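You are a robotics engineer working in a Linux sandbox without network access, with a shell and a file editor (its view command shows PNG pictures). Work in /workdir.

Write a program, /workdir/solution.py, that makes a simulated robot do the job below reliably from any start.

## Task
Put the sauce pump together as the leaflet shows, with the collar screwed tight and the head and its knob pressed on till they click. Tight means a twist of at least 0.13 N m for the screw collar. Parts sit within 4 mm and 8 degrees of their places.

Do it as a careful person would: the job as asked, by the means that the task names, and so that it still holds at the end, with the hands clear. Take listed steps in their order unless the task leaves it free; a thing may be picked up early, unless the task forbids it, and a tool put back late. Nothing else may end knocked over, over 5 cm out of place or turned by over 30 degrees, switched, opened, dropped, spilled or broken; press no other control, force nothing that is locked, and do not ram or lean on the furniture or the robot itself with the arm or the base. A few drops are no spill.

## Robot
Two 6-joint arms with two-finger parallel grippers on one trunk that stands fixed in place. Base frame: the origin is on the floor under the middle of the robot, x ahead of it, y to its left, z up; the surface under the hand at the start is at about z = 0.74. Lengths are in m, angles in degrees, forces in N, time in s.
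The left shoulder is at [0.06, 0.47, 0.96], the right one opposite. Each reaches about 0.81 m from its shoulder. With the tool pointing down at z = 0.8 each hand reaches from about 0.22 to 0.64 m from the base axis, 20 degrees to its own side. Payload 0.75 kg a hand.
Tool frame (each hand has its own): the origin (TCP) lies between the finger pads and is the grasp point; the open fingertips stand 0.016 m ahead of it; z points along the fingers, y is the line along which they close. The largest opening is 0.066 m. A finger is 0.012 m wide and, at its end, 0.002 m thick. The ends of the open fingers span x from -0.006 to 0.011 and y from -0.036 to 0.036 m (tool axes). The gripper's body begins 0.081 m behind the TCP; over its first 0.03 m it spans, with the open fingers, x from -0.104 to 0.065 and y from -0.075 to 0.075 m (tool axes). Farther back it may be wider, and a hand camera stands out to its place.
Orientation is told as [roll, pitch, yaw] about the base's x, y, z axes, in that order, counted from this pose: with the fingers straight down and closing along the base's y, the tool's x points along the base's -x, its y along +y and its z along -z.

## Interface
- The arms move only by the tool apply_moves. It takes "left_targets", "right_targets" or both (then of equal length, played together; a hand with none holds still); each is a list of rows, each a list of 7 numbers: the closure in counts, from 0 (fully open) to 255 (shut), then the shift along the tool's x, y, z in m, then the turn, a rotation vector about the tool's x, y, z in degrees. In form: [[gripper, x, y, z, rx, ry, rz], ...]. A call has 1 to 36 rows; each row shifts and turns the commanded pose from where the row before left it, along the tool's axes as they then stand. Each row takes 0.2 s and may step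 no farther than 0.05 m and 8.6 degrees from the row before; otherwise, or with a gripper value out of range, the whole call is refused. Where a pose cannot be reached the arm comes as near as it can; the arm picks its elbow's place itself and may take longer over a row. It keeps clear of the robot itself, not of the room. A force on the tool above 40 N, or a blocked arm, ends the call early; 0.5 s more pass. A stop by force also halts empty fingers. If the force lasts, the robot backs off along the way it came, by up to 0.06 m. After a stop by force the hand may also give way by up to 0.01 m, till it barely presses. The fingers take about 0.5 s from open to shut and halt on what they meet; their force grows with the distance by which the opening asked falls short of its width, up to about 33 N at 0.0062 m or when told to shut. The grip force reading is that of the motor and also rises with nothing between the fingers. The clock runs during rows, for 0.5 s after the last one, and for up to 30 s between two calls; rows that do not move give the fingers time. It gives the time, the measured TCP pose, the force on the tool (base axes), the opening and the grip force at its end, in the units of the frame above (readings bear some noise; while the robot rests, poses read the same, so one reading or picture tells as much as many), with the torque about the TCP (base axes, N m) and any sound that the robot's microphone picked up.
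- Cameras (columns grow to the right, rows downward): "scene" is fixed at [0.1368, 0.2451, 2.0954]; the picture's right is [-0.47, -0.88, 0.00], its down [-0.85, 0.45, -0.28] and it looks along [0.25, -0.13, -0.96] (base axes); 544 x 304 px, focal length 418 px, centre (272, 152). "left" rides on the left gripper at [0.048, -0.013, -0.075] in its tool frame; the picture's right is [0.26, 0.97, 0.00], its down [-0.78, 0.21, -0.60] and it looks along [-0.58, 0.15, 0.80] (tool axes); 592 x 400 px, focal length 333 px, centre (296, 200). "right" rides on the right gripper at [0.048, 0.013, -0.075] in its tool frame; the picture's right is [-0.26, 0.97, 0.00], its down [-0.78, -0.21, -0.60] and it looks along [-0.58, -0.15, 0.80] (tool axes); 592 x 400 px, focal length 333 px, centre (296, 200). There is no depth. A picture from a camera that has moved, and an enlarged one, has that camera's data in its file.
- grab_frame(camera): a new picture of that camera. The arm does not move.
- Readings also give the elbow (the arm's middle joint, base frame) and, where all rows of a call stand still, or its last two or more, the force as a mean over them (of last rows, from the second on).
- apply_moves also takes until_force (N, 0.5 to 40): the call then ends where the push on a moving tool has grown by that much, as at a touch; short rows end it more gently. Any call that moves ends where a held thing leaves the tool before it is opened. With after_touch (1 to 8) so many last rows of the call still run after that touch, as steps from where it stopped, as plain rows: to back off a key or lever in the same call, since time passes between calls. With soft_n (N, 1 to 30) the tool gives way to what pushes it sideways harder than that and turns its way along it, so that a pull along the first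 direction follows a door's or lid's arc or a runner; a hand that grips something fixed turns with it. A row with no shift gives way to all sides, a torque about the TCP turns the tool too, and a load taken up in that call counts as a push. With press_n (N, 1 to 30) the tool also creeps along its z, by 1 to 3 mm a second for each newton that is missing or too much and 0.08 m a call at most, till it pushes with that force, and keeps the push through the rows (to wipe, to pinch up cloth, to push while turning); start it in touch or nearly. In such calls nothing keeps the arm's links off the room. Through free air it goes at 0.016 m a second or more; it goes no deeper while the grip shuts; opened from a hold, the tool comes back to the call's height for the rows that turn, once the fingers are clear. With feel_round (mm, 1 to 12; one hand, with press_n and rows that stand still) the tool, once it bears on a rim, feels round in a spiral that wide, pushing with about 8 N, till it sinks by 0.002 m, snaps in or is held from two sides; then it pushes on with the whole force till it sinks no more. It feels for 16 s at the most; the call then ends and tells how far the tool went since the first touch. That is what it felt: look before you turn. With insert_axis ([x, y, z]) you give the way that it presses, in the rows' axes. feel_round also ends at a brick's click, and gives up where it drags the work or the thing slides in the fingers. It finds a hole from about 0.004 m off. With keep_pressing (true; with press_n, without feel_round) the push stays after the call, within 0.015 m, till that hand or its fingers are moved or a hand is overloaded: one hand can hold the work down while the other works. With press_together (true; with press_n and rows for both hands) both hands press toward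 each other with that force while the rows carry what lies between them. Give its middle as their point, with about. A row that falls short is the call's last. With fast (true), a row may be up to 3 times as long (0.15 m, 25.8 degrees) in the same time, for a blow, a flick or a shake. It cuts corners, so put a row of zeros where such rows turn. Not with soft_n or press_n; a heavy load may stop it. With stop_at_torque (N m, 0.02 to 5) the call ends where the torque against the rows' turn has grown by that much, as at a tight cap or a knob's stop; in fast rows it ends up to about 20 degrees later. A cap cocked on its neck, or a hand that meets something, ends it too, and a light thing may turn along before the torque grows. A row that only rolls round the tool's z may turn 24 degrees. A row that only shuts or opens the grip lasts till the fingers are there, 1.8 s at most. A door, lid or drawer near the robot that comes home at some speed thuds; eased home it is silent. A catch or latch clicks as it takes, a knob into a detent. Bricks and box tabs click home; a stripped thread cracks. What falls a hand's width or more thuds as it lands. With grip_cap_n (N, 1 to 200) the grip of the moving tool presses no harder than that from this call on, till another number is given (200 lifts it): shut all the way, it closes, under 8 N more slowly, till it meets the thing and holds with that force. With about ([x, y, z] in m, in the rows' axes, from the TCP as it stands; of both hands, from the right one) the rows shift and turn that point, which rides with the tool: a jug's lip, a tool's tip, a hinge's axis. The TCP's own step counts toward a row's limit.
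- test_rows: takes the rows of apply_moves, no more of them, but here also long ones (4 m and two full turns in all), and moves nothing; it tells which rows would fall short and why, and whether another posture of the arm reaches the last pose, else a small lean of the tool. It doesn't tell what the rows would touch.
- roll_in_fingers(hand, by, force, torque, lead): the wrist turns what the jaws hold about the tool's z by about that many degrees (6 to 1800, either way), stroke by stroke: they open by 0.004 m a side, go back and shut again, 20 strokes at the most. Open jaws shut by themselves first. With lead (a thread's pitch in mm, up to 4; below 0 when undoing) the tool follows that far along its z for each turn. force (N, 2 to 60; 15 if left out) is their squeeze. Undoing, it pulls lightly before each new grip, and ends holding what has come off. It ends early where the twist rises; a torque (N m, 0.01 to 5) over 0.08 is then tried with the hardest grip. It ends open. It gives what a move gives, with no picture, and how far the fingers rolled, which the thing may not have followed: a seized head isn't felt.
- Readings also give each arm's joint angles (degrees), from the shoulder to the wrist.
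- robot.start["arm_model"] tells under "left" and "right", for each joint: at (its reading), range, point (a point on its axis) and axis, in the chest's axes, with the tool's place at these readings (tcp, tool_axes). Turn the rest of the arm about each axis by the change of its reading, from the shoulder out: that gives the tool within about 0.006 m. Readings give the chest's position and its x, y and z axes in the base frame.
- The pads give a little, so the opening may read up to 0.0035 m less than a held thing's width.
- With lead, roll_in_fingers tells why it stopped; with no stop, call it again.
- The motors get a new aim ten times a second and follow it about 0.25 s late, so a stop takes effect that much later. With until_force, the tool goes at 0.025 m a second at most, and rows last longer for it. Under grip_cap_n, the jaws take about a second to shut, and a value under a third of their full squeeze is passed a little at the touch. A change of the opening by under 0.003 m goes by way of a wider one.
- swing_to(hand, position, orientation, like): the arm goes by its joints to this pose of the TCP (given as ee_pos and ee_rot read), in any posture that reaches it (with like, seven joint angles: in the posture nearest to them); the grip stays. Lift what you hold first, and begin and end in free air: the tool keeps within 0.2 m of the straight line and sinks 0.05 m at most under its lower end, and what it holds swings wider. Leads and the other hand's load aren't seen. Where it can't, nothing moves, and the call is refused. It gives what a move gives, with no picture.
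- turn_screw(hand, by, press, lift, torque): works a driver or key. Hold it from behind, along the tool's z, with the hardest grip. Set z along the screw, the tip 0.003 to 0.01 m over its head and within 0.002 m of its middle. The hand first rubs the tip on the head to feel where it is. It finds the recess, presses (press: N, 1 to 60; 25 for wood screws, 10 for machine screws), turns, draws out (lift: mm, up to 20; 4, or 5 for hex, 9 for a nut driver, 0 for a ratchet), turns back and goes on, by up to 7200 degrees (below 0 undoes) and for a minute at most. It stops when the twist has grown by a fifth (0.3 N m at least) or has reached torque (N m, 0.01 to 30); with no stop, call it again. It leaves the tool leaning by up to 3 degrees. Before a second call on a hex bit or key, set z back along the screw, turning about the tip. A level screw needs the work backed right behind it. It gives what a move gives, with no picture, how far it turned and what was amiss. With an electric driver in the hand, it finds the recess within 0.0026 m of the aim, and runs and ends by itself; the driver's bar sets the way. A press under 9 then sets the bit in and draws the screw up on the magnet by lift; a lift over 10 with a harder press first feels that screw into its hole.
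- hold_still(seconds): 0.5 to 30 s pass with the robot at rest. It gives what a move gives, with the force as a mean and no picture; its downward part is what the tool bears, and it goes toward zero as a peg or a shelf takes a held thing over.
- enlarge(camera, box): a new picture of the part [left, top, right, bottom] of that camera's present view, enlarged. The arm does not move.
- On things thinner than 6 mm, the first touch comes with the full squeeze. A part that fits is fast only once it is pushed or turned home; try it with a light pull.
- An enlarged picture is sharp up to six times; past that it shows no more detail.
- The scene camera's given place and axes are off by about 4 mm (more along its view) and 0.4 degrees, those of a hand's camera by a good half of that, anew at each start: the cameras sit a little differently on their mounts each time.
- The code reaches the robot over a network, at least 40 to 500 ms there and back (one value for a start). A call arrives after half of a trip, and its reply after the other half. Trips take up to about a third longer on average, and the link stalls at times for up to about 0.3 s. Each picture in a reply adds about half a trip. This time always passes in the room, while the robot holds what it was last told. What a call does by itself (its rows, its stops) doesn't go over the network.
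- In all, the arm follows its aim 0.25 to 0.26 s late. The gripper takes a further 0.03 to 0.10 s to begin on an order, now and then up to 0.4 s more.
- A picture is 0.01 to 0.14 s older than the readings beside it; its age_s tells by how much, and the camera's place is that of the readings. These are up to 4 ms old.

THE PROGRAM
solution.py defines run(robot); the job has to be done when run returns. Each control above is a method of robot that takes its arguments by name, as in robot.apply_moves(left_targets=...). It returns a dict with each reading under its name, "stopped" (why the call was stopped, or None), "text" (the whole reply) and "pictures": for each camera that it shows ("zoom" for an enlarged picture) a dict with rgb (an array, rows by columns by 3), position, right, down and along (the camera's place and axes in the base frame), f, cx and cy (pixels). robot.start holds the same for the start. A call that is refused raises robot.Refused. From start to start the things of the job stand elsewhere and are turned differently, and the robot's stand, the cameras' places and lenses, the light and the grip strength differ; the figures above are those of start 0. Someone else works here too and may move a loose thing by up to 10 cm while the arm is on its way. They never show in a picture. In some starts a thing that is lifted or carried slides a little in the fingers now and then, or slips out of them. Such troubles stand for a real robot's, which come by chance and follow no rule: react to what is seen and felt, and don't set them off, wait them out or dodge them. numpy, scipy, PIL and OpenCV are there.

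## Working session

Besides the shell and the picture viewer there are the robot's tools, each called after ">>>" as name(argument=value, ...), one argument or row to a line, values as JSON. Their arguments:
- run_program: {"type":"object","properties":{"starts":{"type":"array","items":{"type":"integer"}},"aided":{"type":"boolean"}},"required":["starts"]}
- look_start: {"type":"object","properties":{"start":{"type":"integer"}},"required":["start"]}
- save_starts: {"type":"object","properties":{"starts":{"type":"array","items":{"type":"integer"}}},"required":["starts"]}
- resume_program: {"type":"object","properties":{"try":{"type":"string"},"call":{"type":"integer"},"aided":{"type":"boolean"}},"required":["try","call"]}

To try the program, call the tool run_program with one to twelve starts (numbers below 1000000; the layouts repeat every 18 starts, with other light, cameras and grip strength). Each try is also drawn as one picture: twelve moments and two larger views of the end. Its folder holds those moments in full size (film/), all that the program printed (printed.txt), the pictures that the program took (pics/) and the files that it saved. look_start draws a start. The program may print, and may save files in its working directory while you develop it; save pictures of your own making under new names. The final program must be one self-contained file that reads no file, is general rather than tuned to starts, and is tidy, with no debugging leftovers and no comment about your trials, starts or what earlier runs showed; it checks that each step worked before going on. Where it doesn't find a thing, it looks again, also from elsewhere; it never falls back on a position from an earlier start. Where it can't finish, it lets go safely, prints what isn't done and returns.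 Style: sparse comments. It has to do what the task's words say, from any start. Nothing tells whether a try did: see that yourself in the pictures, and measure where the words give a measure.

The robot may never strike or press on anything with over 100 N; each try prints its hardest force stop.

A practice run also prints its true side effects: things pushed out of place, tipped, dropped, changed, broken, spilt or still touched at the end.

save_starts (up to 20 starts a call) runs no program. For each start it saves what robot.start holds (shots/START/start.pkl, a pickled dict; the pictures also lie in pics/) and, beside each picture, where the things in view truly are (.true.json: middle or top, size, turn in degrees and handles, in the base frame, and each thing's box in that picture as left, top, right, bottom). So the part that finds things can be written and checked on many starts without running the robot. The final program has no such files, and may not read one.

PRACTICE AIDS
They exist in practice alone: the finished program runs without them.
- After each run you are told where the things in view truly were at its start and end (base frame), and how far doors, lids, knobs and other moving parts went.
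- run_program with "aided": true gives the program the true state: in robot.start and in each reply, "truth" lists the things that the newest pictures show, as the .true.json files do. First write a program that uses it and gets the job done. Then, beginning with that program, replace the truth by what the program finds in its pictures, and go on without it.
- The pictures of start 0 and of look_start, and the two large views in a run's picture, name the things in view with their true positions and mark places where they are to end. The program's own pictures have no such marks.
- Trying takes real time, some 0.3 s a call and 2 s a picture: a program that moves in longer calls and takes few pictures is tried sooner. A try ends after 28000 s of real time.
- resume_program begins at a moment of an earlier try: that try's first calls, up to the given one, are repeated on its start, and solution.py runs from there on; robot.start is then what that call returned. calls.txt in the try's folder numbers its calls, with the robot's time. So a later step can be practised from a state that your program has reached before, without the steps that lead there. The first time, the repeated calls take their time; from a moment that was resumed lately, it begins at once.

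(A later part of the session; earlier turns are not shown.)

```bash
cd /workdir && ls && wc -l src/* && cat src/a_core.py
```

```text
an1.py
an10.py
an11.py
an12.py
an13.py
an14.py
an15.py
an16.py
an17.py
an18.py
an19.py
an2.py
an20.py
an21.py
an3.py
an4.py
an5.py
an6.py
an7.py
an8.py
an9.py
arm0.py
arm1.py
cal.pkl
cal_rim.pkl
dev.py
e1.py
e2.py
e3.py
e4.py
e5.py
exp_base.py
kin.py
last.py
layouts.pkl
layouts.txt
pics
poses.pkl
runs
sel.py
shots
solution.py
src
start0
util.py
views0.pkl
vis.py
x1.py
x2.py
x3.py
x3b.py
x4.py
x5.py
x6.py
x7.py
x8.py
x_base.py
  306 src/a_core.py
  145 src/b_vision.py
  263 src/c_shapes.py
   79 src/d_calib.py
   21 src/dbg.py
  141 src/e_find.py
  955 total
"""Puts the sauce pump together: barrel, ball, spring, plunger, collar, head, knob."""
import cv2
import numpy as np
from scipy.optimize import least_squares
from scipy.spatial import ConvexHull
from scipy.spatial.transform import Rotation

UP = np.array([0.0, 0.0, 1.0])
TABLE_Z = 0.74
BOARD_Z = 0.75
BOARD_HALF = np.array([0.159, 0.379])


class Trouble(Exception):
    """A step did not work; it may be tried again."""


def norm(v):
    return np.linalg.norm(v, axis=-1)


def unit(v):
    v = np.asarray(v, float)
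    return v / np.maximum(norm(v), 1e-12)[..., None]


def wrap(deg):
    return (deg + 180) % 360 - 180


def heading(v):
    return np.degrees(np.arctan2(v[1], v[0]))


def angle(a, b):
    return np.degrees(np.arccos(np.clip(unit(a) @ unit(b), -1, 1)))


def rot(vec):
    return cv2.Rodrigues(np.asarray(vec, float))[0]


def rotvec(R):
    return Rotation.from_matrix(R).as_rotvec()


def spin(axis, deg):
    return rot(np.eye(3)[axis] * np.radians(deg))


def grid(half, step, axes):
    ticks = np.arange(-round(half / step), round(half / step) + 1) * step
    return np.stack(np.meshgrid(*[ticks] * len(axes)), -1).reshape(-1, len(axes)) @ np.array(axes, float)


# ---------------------------------------------------------------- kinematics

DOWN = np.diag([-1.0, 1.0, -1.0])
FLANGE = np.array([[0.0, 0, 1], [0, 1, 0], [-1, 0, 0]])
UPPER, FORE, HAND, BEND = np.hypot(0.3, 0.06), 0.3, 0.2, np.arctan2(0.06, 0.3)
STIFFNESS = np.radians([43, 265, 227, 10, 37, 10.4])
JOINT_LOW = np.array([-100, -60, 30, -160, 16, -165])
JOINT_HIGH = np.array([130, 66, 160, 160, 116, 165])
OPENING = 0.066


def shoulder(side):
    return np.array([0.06, 0.47 * side, 0.96])


def tilted(azimuth, tilt):
    """Tool axes with the fingers raised by tilt from straight down, pointing toward azimuth."""
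    return spin(2, azimuth) @ spin(1, -tilt) @ DOWN


def forward(side, q):
    """Tool position and axes, and a point on and the direction of each joint's axis."""
    a = spin(2, -side * q[0])
    b = a @ spin(1, q[1])
    c = b @ spin(1, q[2] - 90)
    d = c @ spin(0, -side * q[3])
    e = d @ spin(1, q[4])
    f = e @ spin(0, -side * q[5])
    base = shoulder(side)
    elbow = base + b @ [0.06, 0, 0.3]
    wrist = elbow + FORE * c[:, 0]
    points = np.array([base, base, elbow, wrist, wrist, wrist])
    axes = np.array([-side * UP, a[:, 1], a[:, 1], -side * c[:, 0], d[:, 1], -side * e[:, 0]])
    return wrist + HAND * f[:, 0], f @ FLANGE, points, axes


def inverse(side, p, R):
    w = p - HAND * R[:, 2] - shoulder(side)
    c = (w @ w - UPPER ** 2 - FORE ** 2) / (2 * UPPER * FORE)
    if abs(c) > 1:
        return None
    e = np.arccos(c)
    lean = np.arctan2(norm(w[:2]), w[2]) - np.arctan2(FORE * np.sin(e), UPPER + FORE * np.cos(e))
    q1, q2 = np.degrees([lean - BEND, e + BEND])
    m = (spin(2, heading(w)) @ spin(1, q1 + q2 - 90)).T @ R @ FLANGE.T
    q3, q4, q5 = np.degrees([np.arctan2(m[1, 0], -m[2, 0]), np.arccos(np.clip(m[0, 0], -1, 1)),
                             np.arctan2(m[0, 1], m[0, 2])])
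    return np.array([-side * heading(w), q1, q2, -side * q3, q4, -side * q5])


def allowed(q):
    return q is not None and (q > JOINT_LOW).all() and (q < JOINT_HIGH).all()


def closure(gap):
    return int(np.clip(round(255 * (1 - gap / OPENING)), 0, 255))


class Arm:
    """One arm, commanded by its joints, with its friction and its reading errors taken out."""

    def __init__(self, robot, name):
        self.robot, self.name = robot, name
        self.side = 1 if name == "left" else -1
        self.errors = np.zeros(18)
        self.lens_R = spin(2, -14.8 * self.side) @ np.array([[0, -0.802, -0.5973], [1, 0, 0], [0, -0.5973, 0.802]])
        self.lens_R = Rotation.from_matrix(self.lens_R).as_matrix()
        self.lens_p = np.array([0.045, -0.0127 * self.side, -0.075])
        self.mount_p, self.mount_R = self.lens_p, self.lens_R
        self.grip, self.aim, self.held = 0, None, None
        self.way = np.zeros(6)
        self.bias = np.zeros((2, 6))
        self.read(robot.start)
        start = View(robot.start["pictures"][name], 1)
        self.told_p, self.told_R = (start.p - self.p) @ self.R, self.R.T @ start.R
        self.gain = None

    def read(self, reply):
        self.reply = reply
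        self.gap = reply[self.name + "_finger_gap"]
        R = Rotation.from_euler("xyz", reply[self.name + "_ee_rot"], degrees=True).as_matrix() @ DOWN
        self.set_reading(np.array(reply[self.name + "_ee_pos"]), R)

    def set_reading(self, p, R):
        q = inverse(self.side, p, R)
        self.q = np.delete(self.reply[self.name + "_joint angles"], 2) if q is None else q
        self.p, self.R = self.pose(self.q)

    def camera(self, q, errors=None):
        e = self.errors if errors is None else errors
        p, R = forward(self.side, q + e[:6])[:2]
        base, lean = shoulder(self.side), rot(np.radians(e[15:18]))
        p = base + lean @ (p + R @ (self.lens_p + e[6:9] / 1000) - base) + e[9:12] / 1000
        return p, lean @ R @ rot(np.radians(e[12:15])) @ self.lens_R

    def pose(self, q):
        p, R = self.camera(q)
        R = R @ self.mount_R.T
        return p - R @ self.mount_p, R

    def solve(self, p, R):
        e = self.errors
        base, lean = shoulder(self.side), rot(-np.radians(e[15:18]))
        F = lean @ R @ self.mount_R @ self.lens_R.T @ rot(-np.radians(e[12:15]))
        eye = base + lean @ (p + R @ self.mount_p - e[9:12] / 1000 - base)
        q = inverse(self.side, eye - F @ (self.lens_p + e[6:9] / 1000), F)
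        return None if q is None else q - e[:6]

    def aim_for(self, q, way, force=None):
        """The command under which joints that move the given way come to rest at q."""
        p, _, points, axes = forward(self.side, q)
        reach = norm(points[2:4, :2] - points[0, :2]) * np.sign([q[1] + 11.3, 1])
        load = 11.0 * reach[0] + 8.5 * reach[1] + 3.3 * (norm(p[:2] - points[0, :2]) - reach[1])
        low = np.array([-0.13, 0.05 * load, 0.15, -0.1, -0.2, -0.2]) + self.bias[0]
        high = np.array([0.11, 0.4 + 0.3 * load, 0.7, 0.25, 0.25, 0.2]) + self.bias[1]
        aim = q - (low + high) / 2 + way * (high - low) / 2
        if force is not None:
            aim = aim + (axes * np.cross(p - points, force)).sum(1) / STIFFNESS
        return aim

    def swing(self, q):
        aim = self.aim_for(q, np.zeros(6))
        p, R = forward(self.side, aim)[:2]
        rpy = Rotation.from_matrix(R @ DOWN).as_euler("xyz", degrees=True)
        try:
            self.read(self.robot.swing_to(hand=self.name, position=p.tolist(), orientation=rpy.tolist(),
                                          like=np.insert(aim, 2, 0).tolist()))
        except self.robot.Refused:
            raise Trouble("the %s arm finds no way" % self.name)
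        self.aim, self.way = aim, np.zeros(6)
        if self.reply["stopped"]:
            self.aim = self.q
            raise Trouble(self.reply["stopped"])

    def play(self, aims, **options):
        """Runs through joint commands, one to a row. Returns why it stopped, or None."""
        rows = []
        p0, R0 = forward(self.side, self.aim)[:2]
        for aim in aims:
            p1, R1 = forward(self.side, aim)[:2]
            turn = rotvec(R0.T @ R1)
            n = int(max(norm(p1 - p0) / 0.045, np.degrees(norm(turn)) / 8)) + 1
            for k in range(n):
                shift = (R0 @ rot(turn * k / n)).T @ (p1 - p0) / n
                rows.append([self.grip] + shift.tolist() + np.degrees(turn / n).tolist())
            p0, R0 = p1, R1
        self.aim, self.sounds = aims[-1], ""
        for k in range(0, len(rows), 36):
            self.read(self.robot.apply_moves(**{self.name + "_targets": rows[k:k + 36]}, **options))
            self.sounds += str(self.reply.get("heard", ""))
            if self.reply["stopped"]:
                self.aim, self.way = self.q, np.zeros(6)
                return self.reply["stopped"]
            if any("out of reach" in key for key in self.reply):
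                self.aim = self.q
                self.swing(self.q)
                return "out of reach"
        return None

    def follow(self, path, force=None, **options):
        aims, last = [], self.q
        for q in path:
            self.way = np.clip(self.way + (q - last) / [0.04, 0.08, 0.06, 0.15, 0.12, 0.15], -1, 1)
            aims.append(self.aim_for(q, self.way, force))
            last = q
        return self.play(aims, **options)

    def straight(self, p, R, step=0.012, start=None):
        p0, R0 = (self.p, self.R) if start is None else start
        turn = rotvec(R @ R0.T)
        n = int(max(norm(p - p0) / step, np.degrees(norm(turn)) / 4)) + 1
        path = [self.solve(p0 + (p - p0) * k / n, rot(turn * k / n) @ R0) for k in range(1, n + 1)]
        if any(q is None for q in path):
            raise Trouble("the %s arm does not reach" % self.name)
        return path

    def line(self, p, R=None, step=0.012, **options):
        stop = self.follow(self.straight(p, self.R if R is None else R, step), **options)
        if stop:
            raise Trouble(stop)

    def sweep(self, a, b):
        """Joint path from a to b that starts and ends gently."""
        far = max(norm(self.pose(a)[0] - self.pose(b)[0]) / 0.03, (abs(b - a) / [4, 4, 5, 9, 6, 9]).max())
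        s = np.linspace(0, 1, int(far) + 3)[1:]
        return [a + (b - a) * k for k in 0.4 * s + 0.6 * s * s * (3 - 2 * s)]

    def stroke(self, p, R, tip=np.zeros(3), tol=0.0005, tries=6):
        """Brings the tool's point tip to p. The joints stick, so each try comes down from a short run-up."""
        q = self.solve(p - R @ tip, R)
        lower = self.solve(p - R @ tip - 0.01 * UP, R)
        if q is None or lower is None:
            raise Trouble("the %s arm does not reach" % self.name)
        way = np.where(lower - q < -0.02, -1.0, 1.0)
        back = np.array([0.7, 3.5, 2.0, 1.3, 2.0, 1.3])
        for k in range(tries):
            aim = self.aim_for(q, way)
            stop = self.play([aim - way * back * s for s in (1, 1, 0.3, 0, 0)])
            if stop:
                raise Trouble(stop)
            self.way = way
            miss = self.p + self.R @ tip - p
            self.bias[(way < 0).astype(int), range(6)] += np.clip(self.q - q, -0.6, 0.6) * 0.6 / (1 + 0.4 * k)
            self.bias = np.clip(self.bias, -0.7, 0.7)
            if norm(miss[:2]) < tol * (1 + 0.12 * k) and abs(miss[2]) < 3 * tol:
                break

    def rest(self):
        """Takes the strain off the joints, so that they stop creeping."""
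        self.way = np.zeros(6)
        return self.play([self.aim_for(self.q, self.way)])

    def fingers(self, gap, rows=2, **options):
        self.grip = closure(gap)
        self.way = np.zeros(6)
        return self.play([self.aim_for(self.q, self.way)] * rows, **options)

    def facing(self, p):
        return heading(p - shoulder(self.side))

    def hand(self, pieces=6):
        return Hand(self.p, self.R, self.gap + 0.002 * (self.held is not None), pieces)

    def look(self, target=None, size=None):
        """A picture from this hand, enlarged to show that size round the target if one is given."""
        if target is None:
            picture = self.robot.grab_frame(camera=self.name)["pictures"][self.name]
        else:
            start = self.robot.start["pictures"][self.name]
            whole = np.array(start["rgb"].shape[1::-1])
            eye, R = self.camera(self.q)
            D = (target - eye) @ R
            span = whole * np.clip(start["f"] * size / D[2] / whole[1], 0.2, 1)
            corner = np.clip(whole / 2 + start["f"] * D[:2] / D[2] - span / 2, 0, whole - span)
            area = np.r_[corner, corner + span].astype(int).tolist()
            picture = self.robot.enlarge(camera=self.name, box=area)["pictures"]["zoom"]
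        if self.gain is None:
            self.gain = colour_gain(picture["rgb"])
        view = View(picture, 1 if self.gain is None else self.gain)
        R = view.R @ self.told_R.T
        self.set_reading(view.p - R @ self.told_p, R)
        view.q, view.gap, view.hands = self.q, self.gap, [self.hand(2)]
        view.p, view.R = self.camera(self.q)
        view.doubt = np.array([1, 1, 0.8, 0.2, 0.2, 0.2])
        return view

    def viewpoint(self, target, far, tilt, turn):
        """Joints that show the target clear of the fingers, from that far and turned so far off the arm's line."""
        R = tilted(self.facing(target) + self.side * turn, tilt)
        q = self.solve(target - R @ (far * unit([-0.3, 0.08 * self.side, 0.95]) + self.mount_p), R)
        return q if allowed(q) else None
```

```bash
cd /workdir && cat src/b_vision.py src/c_shapes.py
```

```text
# ---------------------------------------------------------------- pictures

BOARD_COLOUR = np.array([96.0, 120.0, 108.0])


def colour_gain(rgb):
    """Channel gains that give the board its plain colour, or None if too little of it shows."""
    px = cv2.GaussianBlur(rgb, (0, 0), 1.5)[::2, ::2].reshape(-1, 3).astype(float)
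    tint = (2 * px[:, 1] - 1.5 * px[:, 0] - 0.5 * px[:, 2]) / (px.sum(1) + 30)
    top = np.percentile(tint, 97)
    return BOARD_COLOUR / np.median(px[tint > 0.8 * top], 0) if top > 0.08 else None


class View:
    """A picture with its camera's pose, how far that may be off, and the hands that may hide things."""

    def __init__(self, picture, gain):
        self.rgb = cv2.GaussianBlur((picture["rgb"] * gain).astype(np.float32), (0, 0), 0.8)
        self.p = np.array(picture["position"], float)
        self.R = Rotation.from_matrix(np.array([picture[k] for k in ("right", "down", "along")]).T).as_matrix()
        self.f, self.centre = picture["f"], np.array([picture["cx"], picture["cy"]]) - 0.5
        self.doubt, self.hands, self.colours = np.zeros(6), [], {}

    def project(self, X, pose=None):
        p, R = pose or (self.p, self.R)
        D = (X - p) @ R
        return self.centre + self.f * D[..., :2] / np.maximum(D[..., 2:], 1e-4)

    def rays(self, u):
        """Directions of pixels in the camera's own axes."""
        return unit(np.concatenate([(u - self.centre) / self.f, np.ones(u.shape[:-1] + (1,))], -1))

    def on_plane(self, u, z):
        d = self.rays(u) @ self.R.T
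        return self.p + d * ((z - self.p[2]) / d[..., 2:])

    def scale(self, X):
        """Pixels to the metre at X."""
        return self.f / max((X - self.p) @ self.R[:, 2], 0.02)

    def at(self, image, u):
        h, w = image.shape[:2]
        return image[np.clip(u[..., 1] + 0.5, 0, h - 1).astype(int), np.clip(u[..., 0] + 0.5, 0, w - 1).astype(int)]

    def sees(self, X, margin=0.0015):
        u = self.project(X)
        seen = (u > 3).all(1) & (u < np.array(self.rgb.shape[1::-1]) - 4).all(1) & ((X - self.p) @ self.R[:, 2] > 0.03)
        for hand in self.hands:
            seen &= ~hand.hides(X, self.p, margin)
        return seen

    def likeness(self, colour):
        """For each pixel, how much it looks like that colour, from 0 to 1."""
        if colour not in self.colours:
            r, g, b = cv2.split(self.rgb)
            level = (r + g + b) / 3
            tint, cool = 100 * (g - r) / (level + 10), 100 * (b - g) / (level + 10)
            limits = {"red": lambda: [(-55 - tint) / 30],
                      "blue": lambda: [(cool - 35) / 20],
                      "black": lambda: [(46 + 9 * np.clip(cool + 2, 0, 10) - level) / 20, (30 - cool) / 10,
                                        (tint + 40) / 10],
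                      "cream": lambda: [(tint + 9) / 4, (6 - tint) / 4, (-4 - cool) / 4, (level - 80) / 20],
                      "pale": lambda: [(tint + 8) / 5, (11 - tint) / 5, (cool + 8) / 5, (15 - cool) / 5,
                                       (level - 70) / 20]}[colour]()
            self.colours[colour] = np.clip(np.min(limits, 0) + 0.5, 0, 1)
        return self.colours[colour]

    def edges_near(self, X, T, reach, rough=0, pose=None):
        """Looks across each model edge for the picture's edge. Returns its pixel, normal and strength.

        With rough (a length), the edge is the border of a pattern of that period."""
        u = self.project(X, pose)
        t = unit(self.project(X + T * 1e-4, pose) - u)
        n = np.stack([-t[:, 1], t[:, 0]], 1)
        across = np.arange(-reach - 1.5, reach + 1.6, 0.5)
        along = np.linspace(-0.5, 0.5, 13) * rough * self.scale(X.mean(0)) if rough else np.array([-1.5, 0, 1.5])
        grid = u[:, None, None] + n[:, None, None] * across[:, None, None] + t[:, None, None] * along[:, None]
        grid = grid.reshape(len(u), -1, 2).astype(np.float32)
        strip = cv2.remap(self.rgb, grid[..., 0], grid[..., 1], cv2.INTER_LINEAR, borderMode=cv2.BORDER_REPLICATE)
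        strip = strip.reshape(len(u), len(across), len(along), 3)
        level = strip.mean((2, 3))[:, 1:-1]
        profile = np.concatenate([strip.mean(2), 2 * strip.std(2) * (rough > 0)], 2)
        slope = norm(profile[:, 2:] - profile[:, :-2])
        if not rough:
            sideways = norm(strip[:, 1:-1, 2] - strip[:, 1:-1, 0]) / 3
            slope = np.sqrt(np.maximum(slope ** 2 - 2 * sideways ** 2, 0))
        across = across[1:-1]
        strength = slope ** 2 / (slope ** 2 + (2.5 + 0.04 * level) ** 2)
        peak = (slope[:, 1:-1] >= slope[:, :-2]) & (slope[:, 1:-1] > slope[:, 2:])
        merit = peak * (strength * slope ** 0.25)[:, 1:-1] * np.exp(-(across[1:-1] / reach) ** 2)
        i, j = np.arange(len(u)), merit.argmax(1) + 1
        a, b, c = slope[i, j - 1], slope[i, j], slope[i, j + 1]
        offset = across[j] + np.clip(0.25 * (a - c) / np.minimum(a - 2 * b + c, -1e-6), -0.5, 0.5)
        return u + n * offset[:, None], n, strength[i, j] * peak[i, j - 1]


def board_rim(view):
    """Pixels where the green board meets the wooden table."""
    r, g, b = cv2.split(cv2.GaussianBlur(view.rgb, (0, 0), 0.7))
    tint = (g - r) / (g + r + 10)
    green = (tint > 0.06) & (g > b) & (g > 30)
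    wood = (tint < -0.03) & (tint > -0.27) & ((r - b) / (r + b + 10) > 0.12) & (r > 60)
    near = np.ones(r.shape, bool)
    for mask in (green, wood):
        mask = cv2.morphologyEx(mask.astype(np.uint8), cv2.MORPH_OPEN, np.ones((4, 4), np.uint8))
        near &= cv2.dilate(mask, np.ones((11, 11), np.uint8)) > 0
    d, found = g - r, []
    for axis in (0, 1):
        e = np.roll(d, -1, axis)
        y, x = np.nonzero(near & ((d > 0) != (e > 0)))
        w = d[y, x] / (d[y, x] - e[y, x])
        found.append(np.stack([x + w * axis, y + w * (1 - axis)], 1))
    found = np.concatenate(found)
    found = found[view.sees(view.on_plane(found, BOARD_Z), 0.004)]
    return found[::len(found) // 150 + 1]


def rim_error(eye, rays, board):
    """Angles by which rays miss the outline of the board, which lies at (x, y, yaw)."""
    turn = spin(2, board[2])
    eye, rays, errors = (eye - [board[0], board[1], 0]) @ turn, rays @ turn, []
    for axis in (0, 1):
        for sign in (-1, 1):
            out = sign * eye[axis] - BOARD_HALF[axis]
            drop = eye[2] - (TABLE_Z if out > 0 else BOARD_Z)
            errors.append((sign * rays[:, axis] * drop - rays[:, 2] * out) / np.hypot(drop, out))
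    return np.max(errors, 0)


def find_board(view):
    r, g, b = cv2.split(view.rgb)
    green = ((g - r > 0.07 * (g + r)) & (g > 1.05 * b) & (g > 55)).astype(np.uint8)
    y, x = np.nonzero(cv2.morphologyEx(green, cv2.MORPH_OPEN, np.ones((5, 5), np.uint8)))
    rim = board_rim(view)
    if len(x) < 1000 or len(rim) < 40:
        return None
    spots = view.on_plane(np.stack([x, y], 1).astype(float), BOARD_Z)[:, :2]
    board = np.append(np.percentile(spots, [2, 98], 0).mean(0), 0)
    rays = view.rays(rim) @ view.R.T
    for scale in (8, 3, 1):
        result = least_squares(lambda b: view.f * rim_error(view.p, rays, b), board, loss="cauchy", f_scale=scale)
        board = result.x
    return board if np.median(abs(result.fun)) < 1.5 else None


# ---------------------------------------------------------------- shapes

def frame(axis):
    """Axes whose z is the given one, turned as little as may be from the base's."""
    turn = np.cross(UP, unit(axis))
    return rot((unit(turn) if norm(turn) > 1e-6 else np.eye(3)[0]) * np.radians(angle(UP, axis)))


def around(r, z, t):
    return np.stack(np.broadcast_arrays(r * np.cos(t), r * np.sin(t), z), -1)


class Turned:
    """A body of revolution. Its outline is (radius, height) in mm, outward from the bottom, inward at the top."""

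    def __init__(self, outline, colour, rings=(), base=(0, 0, 0), axis=UP, rough=0):
        self.outline = np.array(outline, float) / 1000
        self.colour, self.rings, self.rough = colour, rings, rough / 1000
        self.base, self.R = np.array(base) / 1000, frame(axis)
        self.section = np.zeros((640, 340), np.uint8)
        cv2.fillPoly(self.section, [np.round(self.outline * 5000 + [0, 5]).astype(np.int32)], 1)

    def holds(self, P):
        P = (P - self.base) @ self.R * 5000
        return self.section[np.clip(P[..., 2] + 5.5, 0, 639).astype(int),
                            np.minimum(np.hypot(P[..., 0], P[..., 1]) + 0.5, 339).astype(int)] > 0

    def faces(self):
        for a, b in zip(self.outline, np.roll(self.outline, -1, 0)):
            if a[0] or b[0]:
                yield a, b, unit([b[1] - a[1], a[0] - b[0]])

    def skin(self, step):
        """Points spread over the surface, and their normals."""
        P, N = [], []
        for a, b, n in self.faces():
            rows = max(round(norm(b - a) / step), 1)
            for k in range(rows):
                r, z = a + (b - a) * (k + 0.5) / rows
                count = round(2 * np.pi * r * norm(b - a) / rows / step ** 2)
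                t = (np.arange(count) + 0.38 * k) * 2 * np.pi / max(count, 1)
                P.append(around(r, z, t))
                N.append(around(*n, t))
        return np.concatenate(P) @ self.R.T + self.base, np.concatenate(N) @ self.R.T

    def edges(self, eye, step):
        """Points on the rims and on the sides' outline as seen from eye: tangents, normals, roughness."""
        eye, out = (eye - self.base) @ self.R, []
        for i in self.rings:
            corner = self.outline[i]
            t = np.linspace(0, 2 * np.pi, int(np.clip(2 * np.pi * corner[0] / step, 12, 90)), endpoint=False)
            way = unit(corner - self.outline[i - 1]) + unit(self.outline[(i + 1) % len(self.outline)] - corner)
            out.append((around(*corner, t), around(1, 0, t + np.pi / 2), around(*unit([way[1], -way[0]]), t), 0))
        for a, b, n in self.faces():
            reach = n[0] * norm(eye[:2])
            lean = a @ n - eye[2] * n[1]
            if reach > abs(lean) and norm(b - a) > 0.003:
                count = int(min(norm(b - a) / step + 1, 40))
                r, z = (a + (b - a) * (np.arange(count)[:, None] + 0.5) / count).T
                for sign in (-1, 1):
                    t = np.full(count, np.arctan2(eye[1], eye[0]) + sign * np.arccos(lean / reach))
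                    out.append((around(r, z, t), around(*unit(b - a), t), around(*n, t), self.rough))
        return [(P @ self.R.T + self.base, T @ self.R.T, N @ self.R.T, np.full(len(P), k)) for P, T, N, k in out]


class Ball(Turned):
    def __init__(self, radius, colour):
        t = np.linspace(0, np.pi, 11)
        super().__init__(radius * np.stack([np.sin(t).round(6), 1 - np.cos(t)], 1), colour)
        self.radius = radius / 1000

    def edges(self, eye, step):
        t = np.linspace(0, 2 * np.pi, 32, endpoint=False)
        sight = eye - self.radius * UP
        R, lean = frame(sight), self.radius / norm(sight)
        N = around(np.sqrt(1 - lean ** 2), lean, t) @ R.T
        return [(self.radius * (N + UP), around(1, 0, t + np.pi / 2) @ R.T, N, 0 * t)]


class Shape:
    """A part's pieces, about the z axis with the origin in the middle of its underside."""

    def __init__(self, *pieces):
        self.pieces = pieces
        corners = np.concatenate([around(*p.outline.T[:, :, None], np.arange(24) * np.pi / 12).reshape(-1, 3)
                                  @ p.R.T + p.base for p in pieces])
        self.corners = corners
        self.height = corners[:, 2].max()
        self.middle = UP * self.height / 2
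        self.size = norm(corners - self.middle).max()
        self.cloud = np.concatenate([p.skin(0.003 + self.size / 20)[0] for p in pieces])
        self.skins = [(p.colour, *p.skin(0.002 + self.size / 25)) for p in pieces]

    def holds(self, P):
        return np.any([p.holds(P) for p in self.pieces], 0)

    def hides(self, P, eye):
        d = unit(eye - P)
        mid = ((self.middle - P) * d).sum(1)
        half = self.size ** 2 - norm(P + d * mid[:, None] - self.middle) ** 2
        half = np.sqrt(np.maximum(half, 0))
        near, hidden = (half > 0) & (mid + half > 0), np.zeros(len(P), bool)
        first, last = np.maximum(mid - half, 0)[near, None], (mid + half)[near, None]
        s = first + (last - first) * np.linspace(0.03, 1, 48) ** 1.5
        hidden[near] = self.holds(P[near, None] + d[near, None] * s[..., None]).any(1)
        return hidden


SHAPES = {
    "crock": Shape(Turned([(0, 0), (57, 0), (59.8, 5), (60, 62), (57.2, 76), (23.4, 84.6), (24.15, 108), (17.5, 108),
                           (16.3, 106.8), (16.3, 4), (0, 4)], "cream", (4, 5, 6, 8))),
    "barrel": Shape(Turned([(0, 0), (15.8, 0.6), (15.8, 92), (22.5, 92), (22.5, 96), (15.8, 96), (15.8, 112),
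                            (13.5, 112), (12.8, 4), (0, 4)], "pale", (1, 3, 4, 5, 6, 7))),
    "ball": Shape(Ball(8, "blue")),
    "spring": Shape(Turned([(8.7, 0), (11, 0), (11, 60), (8.7, 60)], "pale", (0, 1, 2, 3), rough=4.4)),
    "plunger": Shape(Turned([(0, 0), (12, 0.3), (12, 17.6), (0, 17.6)], "black", (1, 2)),
                     Turned([(0, 17), (6, 17), (6, 99), (5, 100), (0, 100)], "chrome", (3,))),
    "collar": Shape(Turned([(24.5, 0), (29, 0), (29, 24.6), (21, 24.6), (21, 40.5), (19.5, 42), (6.9, 42),
                            (6.9, 37), (24.5, 21)], "black", (0, 1, 2, 3, 5, 6))),
    "head": Shape(Turned([(6, 0), (15, 0), (15, 26), (5, 26), (5, 35), (4, 36), (0, 36), (0, 17), (6, 17)],
                         "chrome", (0, 1, 2, 3, 5)),
                  Turned([(0, 0), (4.2, 0), (4.2, 55), (0, 55)], "chrome", base=(14, 0, 20.4), axis=(1, 0, 0)),
                  Turned([(0, 0), (4.2, 0), (4.2, 13), (0, 13)], "chrome", (2,), base=(69.5, 0, 21), axis=(2, 0, -3))),
    "knob": Shape(Turned([(5, 0), (20, 0), (20, 14.8), (12, 19.3), (0, 20.3), (0, 10), (5, 10)], "red", (0, 1, 2))),
}


class Thing:
    """A part at a pose."""

    def __init__(self, name, p, R=np.eye(3)):
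        self.name, self.shape = name, SHAPES[name]
        self.p, self.R = np.array(p, float), R

    def at(self, P):
        return self.p + P @ self.R.T

    def own(self, X):
        return (X - self.p) @ self.R

    def moved(self, shift=0, turn=np.eye(3), about=0):
        return Thing(self.name, about + turn @ (self.p - about) + shift, turn @ self.R)

    @property
    def axis(self):
        return self.R[:, 2]

    @property
    def middle(self):
        return self.at(self.shape.middle)

    @property
    def top(self):
        return self.at(2 * self.shape.middle)

    def edges(self, eye, step, others=()):
        """Edge points that show from eye, their tangents and their roughness."""
        P, T, N, rough = map(np.concatenate, zip(*[e for p in self.shape.pieces for e in p.edges(self.own(eye), step)]))
        clear = unhidden(self.at(P + 0.0005 * N), eye, [self, *others])
        return self.at(P[clear]), T[clear] @ self.R.T, rough[clear]


def unhidden(X, eye, things):
    clear = np.ones(len(X), bool)
    for thing in things:
        clear[clear] = ~thing.shape.hides(thing.own(X[clear]), thing.own(eye))
    return clear


def box(x, y, z):
    return [(a, b, c) for a in x for b in y for c in z]


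FINGER = np.array(box((-4.8, 4.8), (0, 2.2), (16,)) + box((-31,), (7, 20), (-58,)) + box((13,), (0, 18), (-20,))
                  + box((24,), (0, 32), (-42, -66)) + box((-25,), (7, 20), (-70,)))
HAND_PIECES = [np.array(corners) / 1000 for corners in (
    FINGER, FINGER * [1, -1, 1], box((-28, 24), (-75, 75), (-70, -100)), box((-32, 32), (-35, 35), (-100, -230)),
    box((-115, -30), (-25, 25), (-88, -135)), box((24, 65), (-26, 26), (-82, -105)))]
HAND_PLANES = np.array([np.resize(np.unique(ConvexHull(c).equations.round(6), axis=0), (16, 4)) for c in HAND_PIECES])
HAND_SPREAD = np.array([0.5, -0.5, 0, 0, 0, 0])


class Hand:
    """The room that a gripper takes up."""

    def __init__(self, p, R, gap, pieces=6):
        self.p, self.R, self.gap, self.pieces = p, R, gap, pieces

    def corners(self):
        return self.p + np.concatenate([c + [0, k * self.gap, 0] for c, k in zip(HAND_PIECES, HAND_SPREAD)]) @ self.R.T

    def beyond(self, X):
        planes = HAND_PLANES[:self.pieces]
        offset = planes[..., 3] - planes[..., 1] * HAND_SPREAD[:self.pieces, None] * self.gap
        return (((X - self.p) @ self.R) @ planes[..., :3].reshape(-1, 3).T).reshape(-1, *offset.shape) + offset

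    def distance(self, X):
        return self.beyond(X).max(2).min(initial=1.0)

    def hides(self, X, eye, margin):
        a, b = self.beyond(X) - margin, self.beyond(eye) - margin
        s = a / (a - b + 1e-12)
        return (np.where(b < a, s, 0).max(2) < np.where(b < a, 1, s).min(2).clip(max=1)).any(1)


# ---------------------------------------------------------------- fitting

def match(view, thing, reach, others=(), pose=None):
    """Model edge points with the picture's edges nearest to them: point, pixel, normal, strength."""
    eye = pose[0] if pose else view.p
    scale = view.scale(thing.middle)
    X, T, rough = thing.edges(eye, max(3 / scale, 0.001), others)
    seen = view.sees(X)
    found = [(X[k], *view.edges_near(X[k], T[k], max(reach * scale, 2), period, pose))
             for period in set(rough[seen]) for k in [seen & (rough == period)]]
    return [np.concatenate(column) for column in zip(*found)] if seen.sum() > 5 else None


def fit(views, loose, others=(), reaches=(0.002, 0.0015, 0.001)):
    """Moves things, and the cameras a little, till the models lie on the pictures' edges.

    loose holds (thing, pivot, doubt): how far, in mm and degrees, it may be off along and about the base's axes.
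    Returns the things and, for each, the share of its edge that was found."""
    doubt = np.concatenate([d for _, _, d in loose] + [v.doubt for v in views])
    doubt = doubt * np.tile([0.001] * 3 + [np.pi / 180] * 3, len(doubt) // 6)
    x = np.zeros(len(doubt))

    def placed():
        d = (x * doubt).reshape(-1, 6)
        return ([t.moved(k[:3], rot(k[3:]), pivot) for (t, pivot, _), k in zip(loose, d)],
                [(v.p + k[:3], rot(k[3:]) @ v.R) for v, k in zip(views, d[len(loose):])])

    for reach in reaches:
        things, poses = placed()
        rows, share = [], np.zeros((len(loose), 2))
        for i, thing in enumerate(things):
            pivot = loose[i][1] + (x * doubt)[6 * i:6 * i + 3]
            for j, (view, (eye, R)) in enumerate(zip(views, poses)):
                found = match(view, thing, reach, [*things[:i], *things[i + 1:], *others], (eye, R))
                if found is None:
                    continue
                X, u, n, strength = found
                D, scale = (X - eye) @ R, view.scale(thing.middle)
                noise = np.hypot(0.4, 0.00012 * scale)
                error = ((view.project(X, (eye, R)) - u) * n).sum(1) / noise
                pull = np.c_[n, -(n * D[:, :2]).sum(1) / D[:, 2]] @ R.T * view.f / D[:, 2:] / noise
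                J = np.zeros((len(X), len(x) // 6, 6))
                J[:, i] = np.c_[pull, np.cross(X - pivot, pull)]
                J[:, len(loose) + j] = -np.c_[pull, np.cross(X - eye, pull)]
                rows.append((J.reshape(len(X), -1) * doubt, error, strength * min(1, 30 / len(X)),
                             np.full(len(X), max(reach * scale / noise / 4, 1.2))))
                share[i] += [(strength / (1 + (error / 3) ** 4)).sum(), len(X)]
        if not rows:
            break
        J, error, weight, width = map(np.concatenate, zip(*rows))
        step = np.zeros(len(x))
        for ease in (3, 2, 1.4, 1, 1):
            w = weight / (1 + ((error + J @ step) / (ease * width)) ** 2) ** 2
            step = -np.linalg.solve((J.T * w) @ J + np.eye(len(x)), J.T @ (w * error) + x)
        x = x + step
    return placed()[0], share[:, 0] / np.maximum(share[:, 1], 20)
```

```bash
cd /workdir && cat src/d_calib.py src/e_find.py
```

```text
# ---------------------------------------------------------------- calibration

ERROR_SIZES = np.array([3, 2, 2, 4, 3, 3, 4, 4, 4, 12, 12, 4, 0.3, 0.3, 0.3, 0.3, 0.3, 0.3])


def soften(error, width):
    return np.sign(error) * width * np.sqrt(np.log1p((error / width) ** 2))


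def calibrate(arm, views, board, crock=None):
    """Finds the arm's reading errors from the board's rim and the crock. Returns the typical miss in pixels."""
    rims = [view.rays(board_rim(view)) for view in views]
    x = np.append(arm.errors, [0, 0])

    def misses(x, marks):
        out = []
        for view, rays, mark in zip(views, rims, marks):
            eye, R = arm.camera(view.q, x[:-2])
            out.append(view.f * rim_error(eye, rays @ R.T, board))
            if mark:
                X, u, n, strength = mark
                out.append(((view.project(X + np.append(x[-2:], 0) / 1000, (eye, R)) - u) * n).sum(1) * strength)
        return np.concatenate(out)

    marks = [None] * len(views)
    for width, reach in ((20, 0), (6, 0), (2, 0), (1, 0.003), (0.7, 0.0015)):
        if reach and crock:
            marks = [match(view, crock, reach, pose=arm.camera(view.q, x[:-2])) for view in views]
        x = least_squares(lambda x: np.r_[0.6 * soften(misses(x, marks), width), x / np.append(ERROR_SIZES, [2, 2])],
                          x, method="lm", ftol=1e-4).x
    arm.errors = x[:-2]
    for view in views:
        view.p, view.R = arm.camera(view.q)
    return np.percentile(abs(misses(x, marks)), 70)


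def true_up(view, board):
    """Corrects the fixed camera's pose so that it shows the board where the board is taken to be."""
    rays, x = view.rays(board_rim(view)), np.zeros(6)

    def pose(x):
        return view.p + x[:3] * 0.006, rot(np.radians(x[3:] * 0.5)) @ view.R

    for width in (6, 2, 1):
        x = least_squares(lambda x: np.r_[soften(view.f * rim_error(pose(x)[0], rays @ pose(x)[1].T, board), width), x],
                          x, method="lm").x
    view.p, view.R = pose(x)


FINGER_EDGES = np.array([[(-5.6, 0.2, 13.8), (-20.6, 4.3, -28.8)], [(-3, 0, 16), (3, 0, 16)],
                         [(5.2, 2.9, 14.2), (10.4, 13.9, -11)]]) / 1000


def find_fingers(arm, views):
    """Finds where the camera sits relative to the fingertips. Returns the typical miss in pixels."""
    def outline(view):
        a, b = (np.concatenate([(FINGER_EDGES[:, k] + [0, view.gap / 2, 0]) * [1, s, 1] for s in (1, -1)]) for k in (0, 1))
        P = (a + (b - a) * np.linspace(0, 1, 10)[:, None, None]).reshape(-1, 3)
        R = view.R @ arm.mount_R.T
        return view.p + (P - arm.lens_p) @ R.T, np.tile(unit(b - a), (10, 1)) @ R.T, R

    shifts, contrast = grid(0.007, 0.001, np.eye(3)), 0
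    for view in views:
        X, T, R = outline(view)
        t = unit(view.project(X + T * 1e-4) - view.project(X))
        u, level = view.project(X - (shifts @ R.T)[:, None]), view.rgb.mean(2)
        one, other = (view.at(level, u + k * t[:, ::-1] * [1, -1]) for k in (2.5, -2.5))
        contrast = contrast + np.minimum(abs(one - other) / (one + other + 20), 0.5).mean(1)
    shift = shifts[contrast.argmax()]
    for reach in (4, 2):
        marks = [(view, X, R, *view.edges_near(X - R @ shift, T, reach)) for view in views for X, T, R in [outline(view)]]
        result = least_squares(lambda s: np.concatenate([((view.project(X - R @ s) - u) * n).sum(1) * strength
                                                         for view, X, R, u, n, strength in marks]),
                               shift, loss="cauchy", f_scale=0.5, x_scale=0.001)
        shift = result.x
    arm.mount_p = arm.lens_p + shift
    return np.percentile(abs(result.fun), 70)


# ---------------------------------------------------------------- finding things

def first(pair):
    return pair[0]


def scan(view, thing, shifts, others=()):
    """For each shift: how much of the thing shows its colour, less how much of its surroundings does."""
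    inside, outside, eye = [], [], thing.own(view.p)
    step = 0.002 + thing.shape.size / 10
    P, _, N, _ = map(np.concatenate, zip(*[e for p in thing.shape.pieces for e in p.edges(eye, step)]))
    sight = unit(P - eye)
    P = P + 0.003 * unit(N - sight * (N * sight).sum(1)[:, None])
    rim = thing.at(P[~thing.shape.hides(P + sight * 2 * thing.shape.size, eye)])
    rim = rim[view.sees(rim)]
    for colour, P, N in thing.shape.skins:
        X, N = thing.at(P), N @ thing.R.T
        sight = unit(view.p - X)
        facing = (N * sight).sum(1)
        shows = facing > 0.3
        if colour == "chrome":
            colour, shows = "pale", shows & (2 * facing * N[:, 2] - sight[:, 2] > 0.1)
        X = (X + 0.0005 * N)[shows]
        X = X[unhidden(X, view.p, [thing, *others]) & view.sees(X)]
        for samples, points in ((inside, X[::len(X) // 80 + 1]), (outside, rim)):
            samples.append(view.at(view.likeness(colour), view.project(points + shifts[:, None])))
    inside, outside = np.concatenate(inside, 1), np.max(outside, 0)
    return inside.sum(1) / max(inside.shape[1], 5) - 0.6 * outside.sum(1) / max(outside.shape[1], 5)


def lies(name):
    """The ways in which a part can lie on a flat surface, the usual one first."""
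    def all_round(R, span=360):
        return [spin(2, yaw) @ R for yaw in range(0, span, 12)]

    upright, upturned, lying = [np.eye(3)], [spin(0, 180)], all_round(spin(1, 90))
    return {"crock": [upright], "ball": [upright],
            "barrel": [upright, all_round(spin(1, 85.8)), upturned],
            "spring": [upright, all_round(spin(1, 90), 180)],
            "plunger": [upright, all_round(spin(1, 94.2))],
            "collar": [upright, upturned, lying],
            "head": [all_round(np.eye(3)), all_round(spin(1, 8) @ spin(0, 90)),
                     all_round(spin(1, 8) @ spin(0, -90)), all_round(spin(1, 10) @ spin(0, 180))],
            "knob": [upright, upturned, lying]}[name]


class Table:
    """The board on the table, and what is known to stand there."""

    def __init__(self, board):
        self.board, self.things, self.mistaken = board, {}, []

    def beyond(self, X):
        """How far points lie outside the board's long and short edges."""
        return abs((X[..., :2] - self.board[:2]) @ spin(2, self.board[2])[:2, :2]) - BOARD_HALF

    def height(self, X):
        return np.where(self.beyond(X).max(-1) < 0, BOARD_Z, TABLE_Z)

    def set_down(self, thing):
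        X = thing.at(thing.shape.corners)
        return thing.moved(UP * (self.height(X) - X[:, 2]).max())

    def straddles(self, thing):
        """Whether it may be tipped over the board's edge."""
        cloud = thing.at(thing.shape.cloud)
        return self.beyond(cloud).max(1).min() < 0.002 and self.beyond(cloud.mean(0)).max() > -0.005

    def doubt(self, thing, shift=4):
        """How far the pose of a thing that rests here may be off."""
        if self.straddles(thing):
            return [shift, shift, 3, 8, 8, 8]
        lean = 0.3 if abs(thing.axis[2]) > 0.999 else 4
        return [shift, shift, 0.5 + lean / 3, lean, lean, 8]

    def leanings(self, thing):
        """The thing as it is and, at the board's edge, also tipped over that edge."""
        guesses = [thing]
        if self.straddles(thing):
            k = self.beyond(thing.middle).argmax()
            outward = spin(2, self.board[2])[:, k] * np.sign(thing.middle[k] - self.board[k])
            guesses += [self.set_down(thing.moved(0, rot(np.cross(UP, outward) * np.radians(tip)), thing.middle))
                        for tip in (8, 16, 28)]
        return guesses

    def others(self, name):
        return [thing for thing in self.things.values() if thing.name != name]

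    def confirm(self, views, guesses, doubt=None):
        """Fits each guess to the pictures, and the best once more from all round. Returns its merit and pose."""
        def tried(guess):
            others = self.others(guess.name)
            (thing,), (share,) = fit(views, [(guess, guess.middle, doubt or self.doubt(guess))], others)
            colour = np.mean([scan(view, thing, np.zeros((1, 3)), others)[0] for view in views])
            whole = max(view.sees(thing.at(thing.shape.cloud)).mean() for view in views)
            return share * max(colour, 0) ** 0.5 * min(1, whole + 0.4), thing

        best = max(map(tried, guesses), key=first, default=(0, None))
        if best[0] > 0.2:
            best = max([best] + [tried(best[1].moved(around(0.002, 0, k * np.pi / 3))) for k in range(6)], key=first)
        return best

    def best_shift(self, view, thing, half, step):
        shifts = grid(half, step, np.eye(3)[:2])
        shifts[:, 2] = self.height(thing.middle + shifts) - thing.at(thing.shape.corners)[:, 2].min()
        score = scan(view, thing, shifts)
        score *= np.where(self.beyond(thing.middle + shifts)[:, 1] > 0.015, 0.6, 1)
        for name, spot in self.mistaken:
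            score[norm(thing.middle + shifts - spot) < 0.02] *= 0.3 if name == thing.name else 1
        return score.max(), thing.moved(shifts[score.argmax()])

    def search(self, view, name, spots):
        """Looks for a part round the spots, in every way that it can lie. Returns the best find's merit and pose."""
        shape, best = SHAPES[name], (0, None)
        colour = view.likeness(shape.pieces[0].colour.replace("chrome", "pale"))
        cell = grid(0.048, 0.002, np.eye(3)[:2]) + UP * 0.02
        spots = [spot for spot in spots if (view.at(colour, view.project(spot + cell)) > 0.7).sum() > 8]
        for lie in lies(name):
            peaks = [self.best_shift(view, self.set_down(Thing(name, spot - R @ shape.middle, R)), 0.04, 0.004)
                     for spot in spots for R in lie]
            guesses = []
            for _, thing in [peak for peak in sorted(peaks, key=first, reverse=True)[:6] if peak[0] > 0.15]:
                turned = [thing.moved(0, spin(2, yaw), thing.middle) for yaw in (0, -3, 3, -6, 6)[:len(lie)]]
                guesses += self.leanings(max((self.best_shift(view, t, 0.005, 0.001) for t in turned), key=first)[1])
            merit, thing = self.confirm([view], guesses)
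            best = max(best, (merit * (1 if best[1] is None else 0.9), thing), key=first)
            if best[0] > 0.62:
                break
        return best

    def blank(self, view, thing):
        """Takes a thing's colours out of a picture, so that nothing else is found there."""
        hull = cv2.convexHull(view.project(thing.at(thing.shape.corners)).round().astype(np.int32))
        for colour in ("red", "blue", "black", "cream", "pale"):
            cv2.fillConvexPoly(view.likeness(colour), hull, 0)

    def spots(self):
        return [np.array([self.board[0] + x, self.board[1] + y, BOARD_Z])
                for x in np.arange(-0.26, 0.15, 0.08) for y in np.arange(-0.4, 0.41, 0.08)]
```

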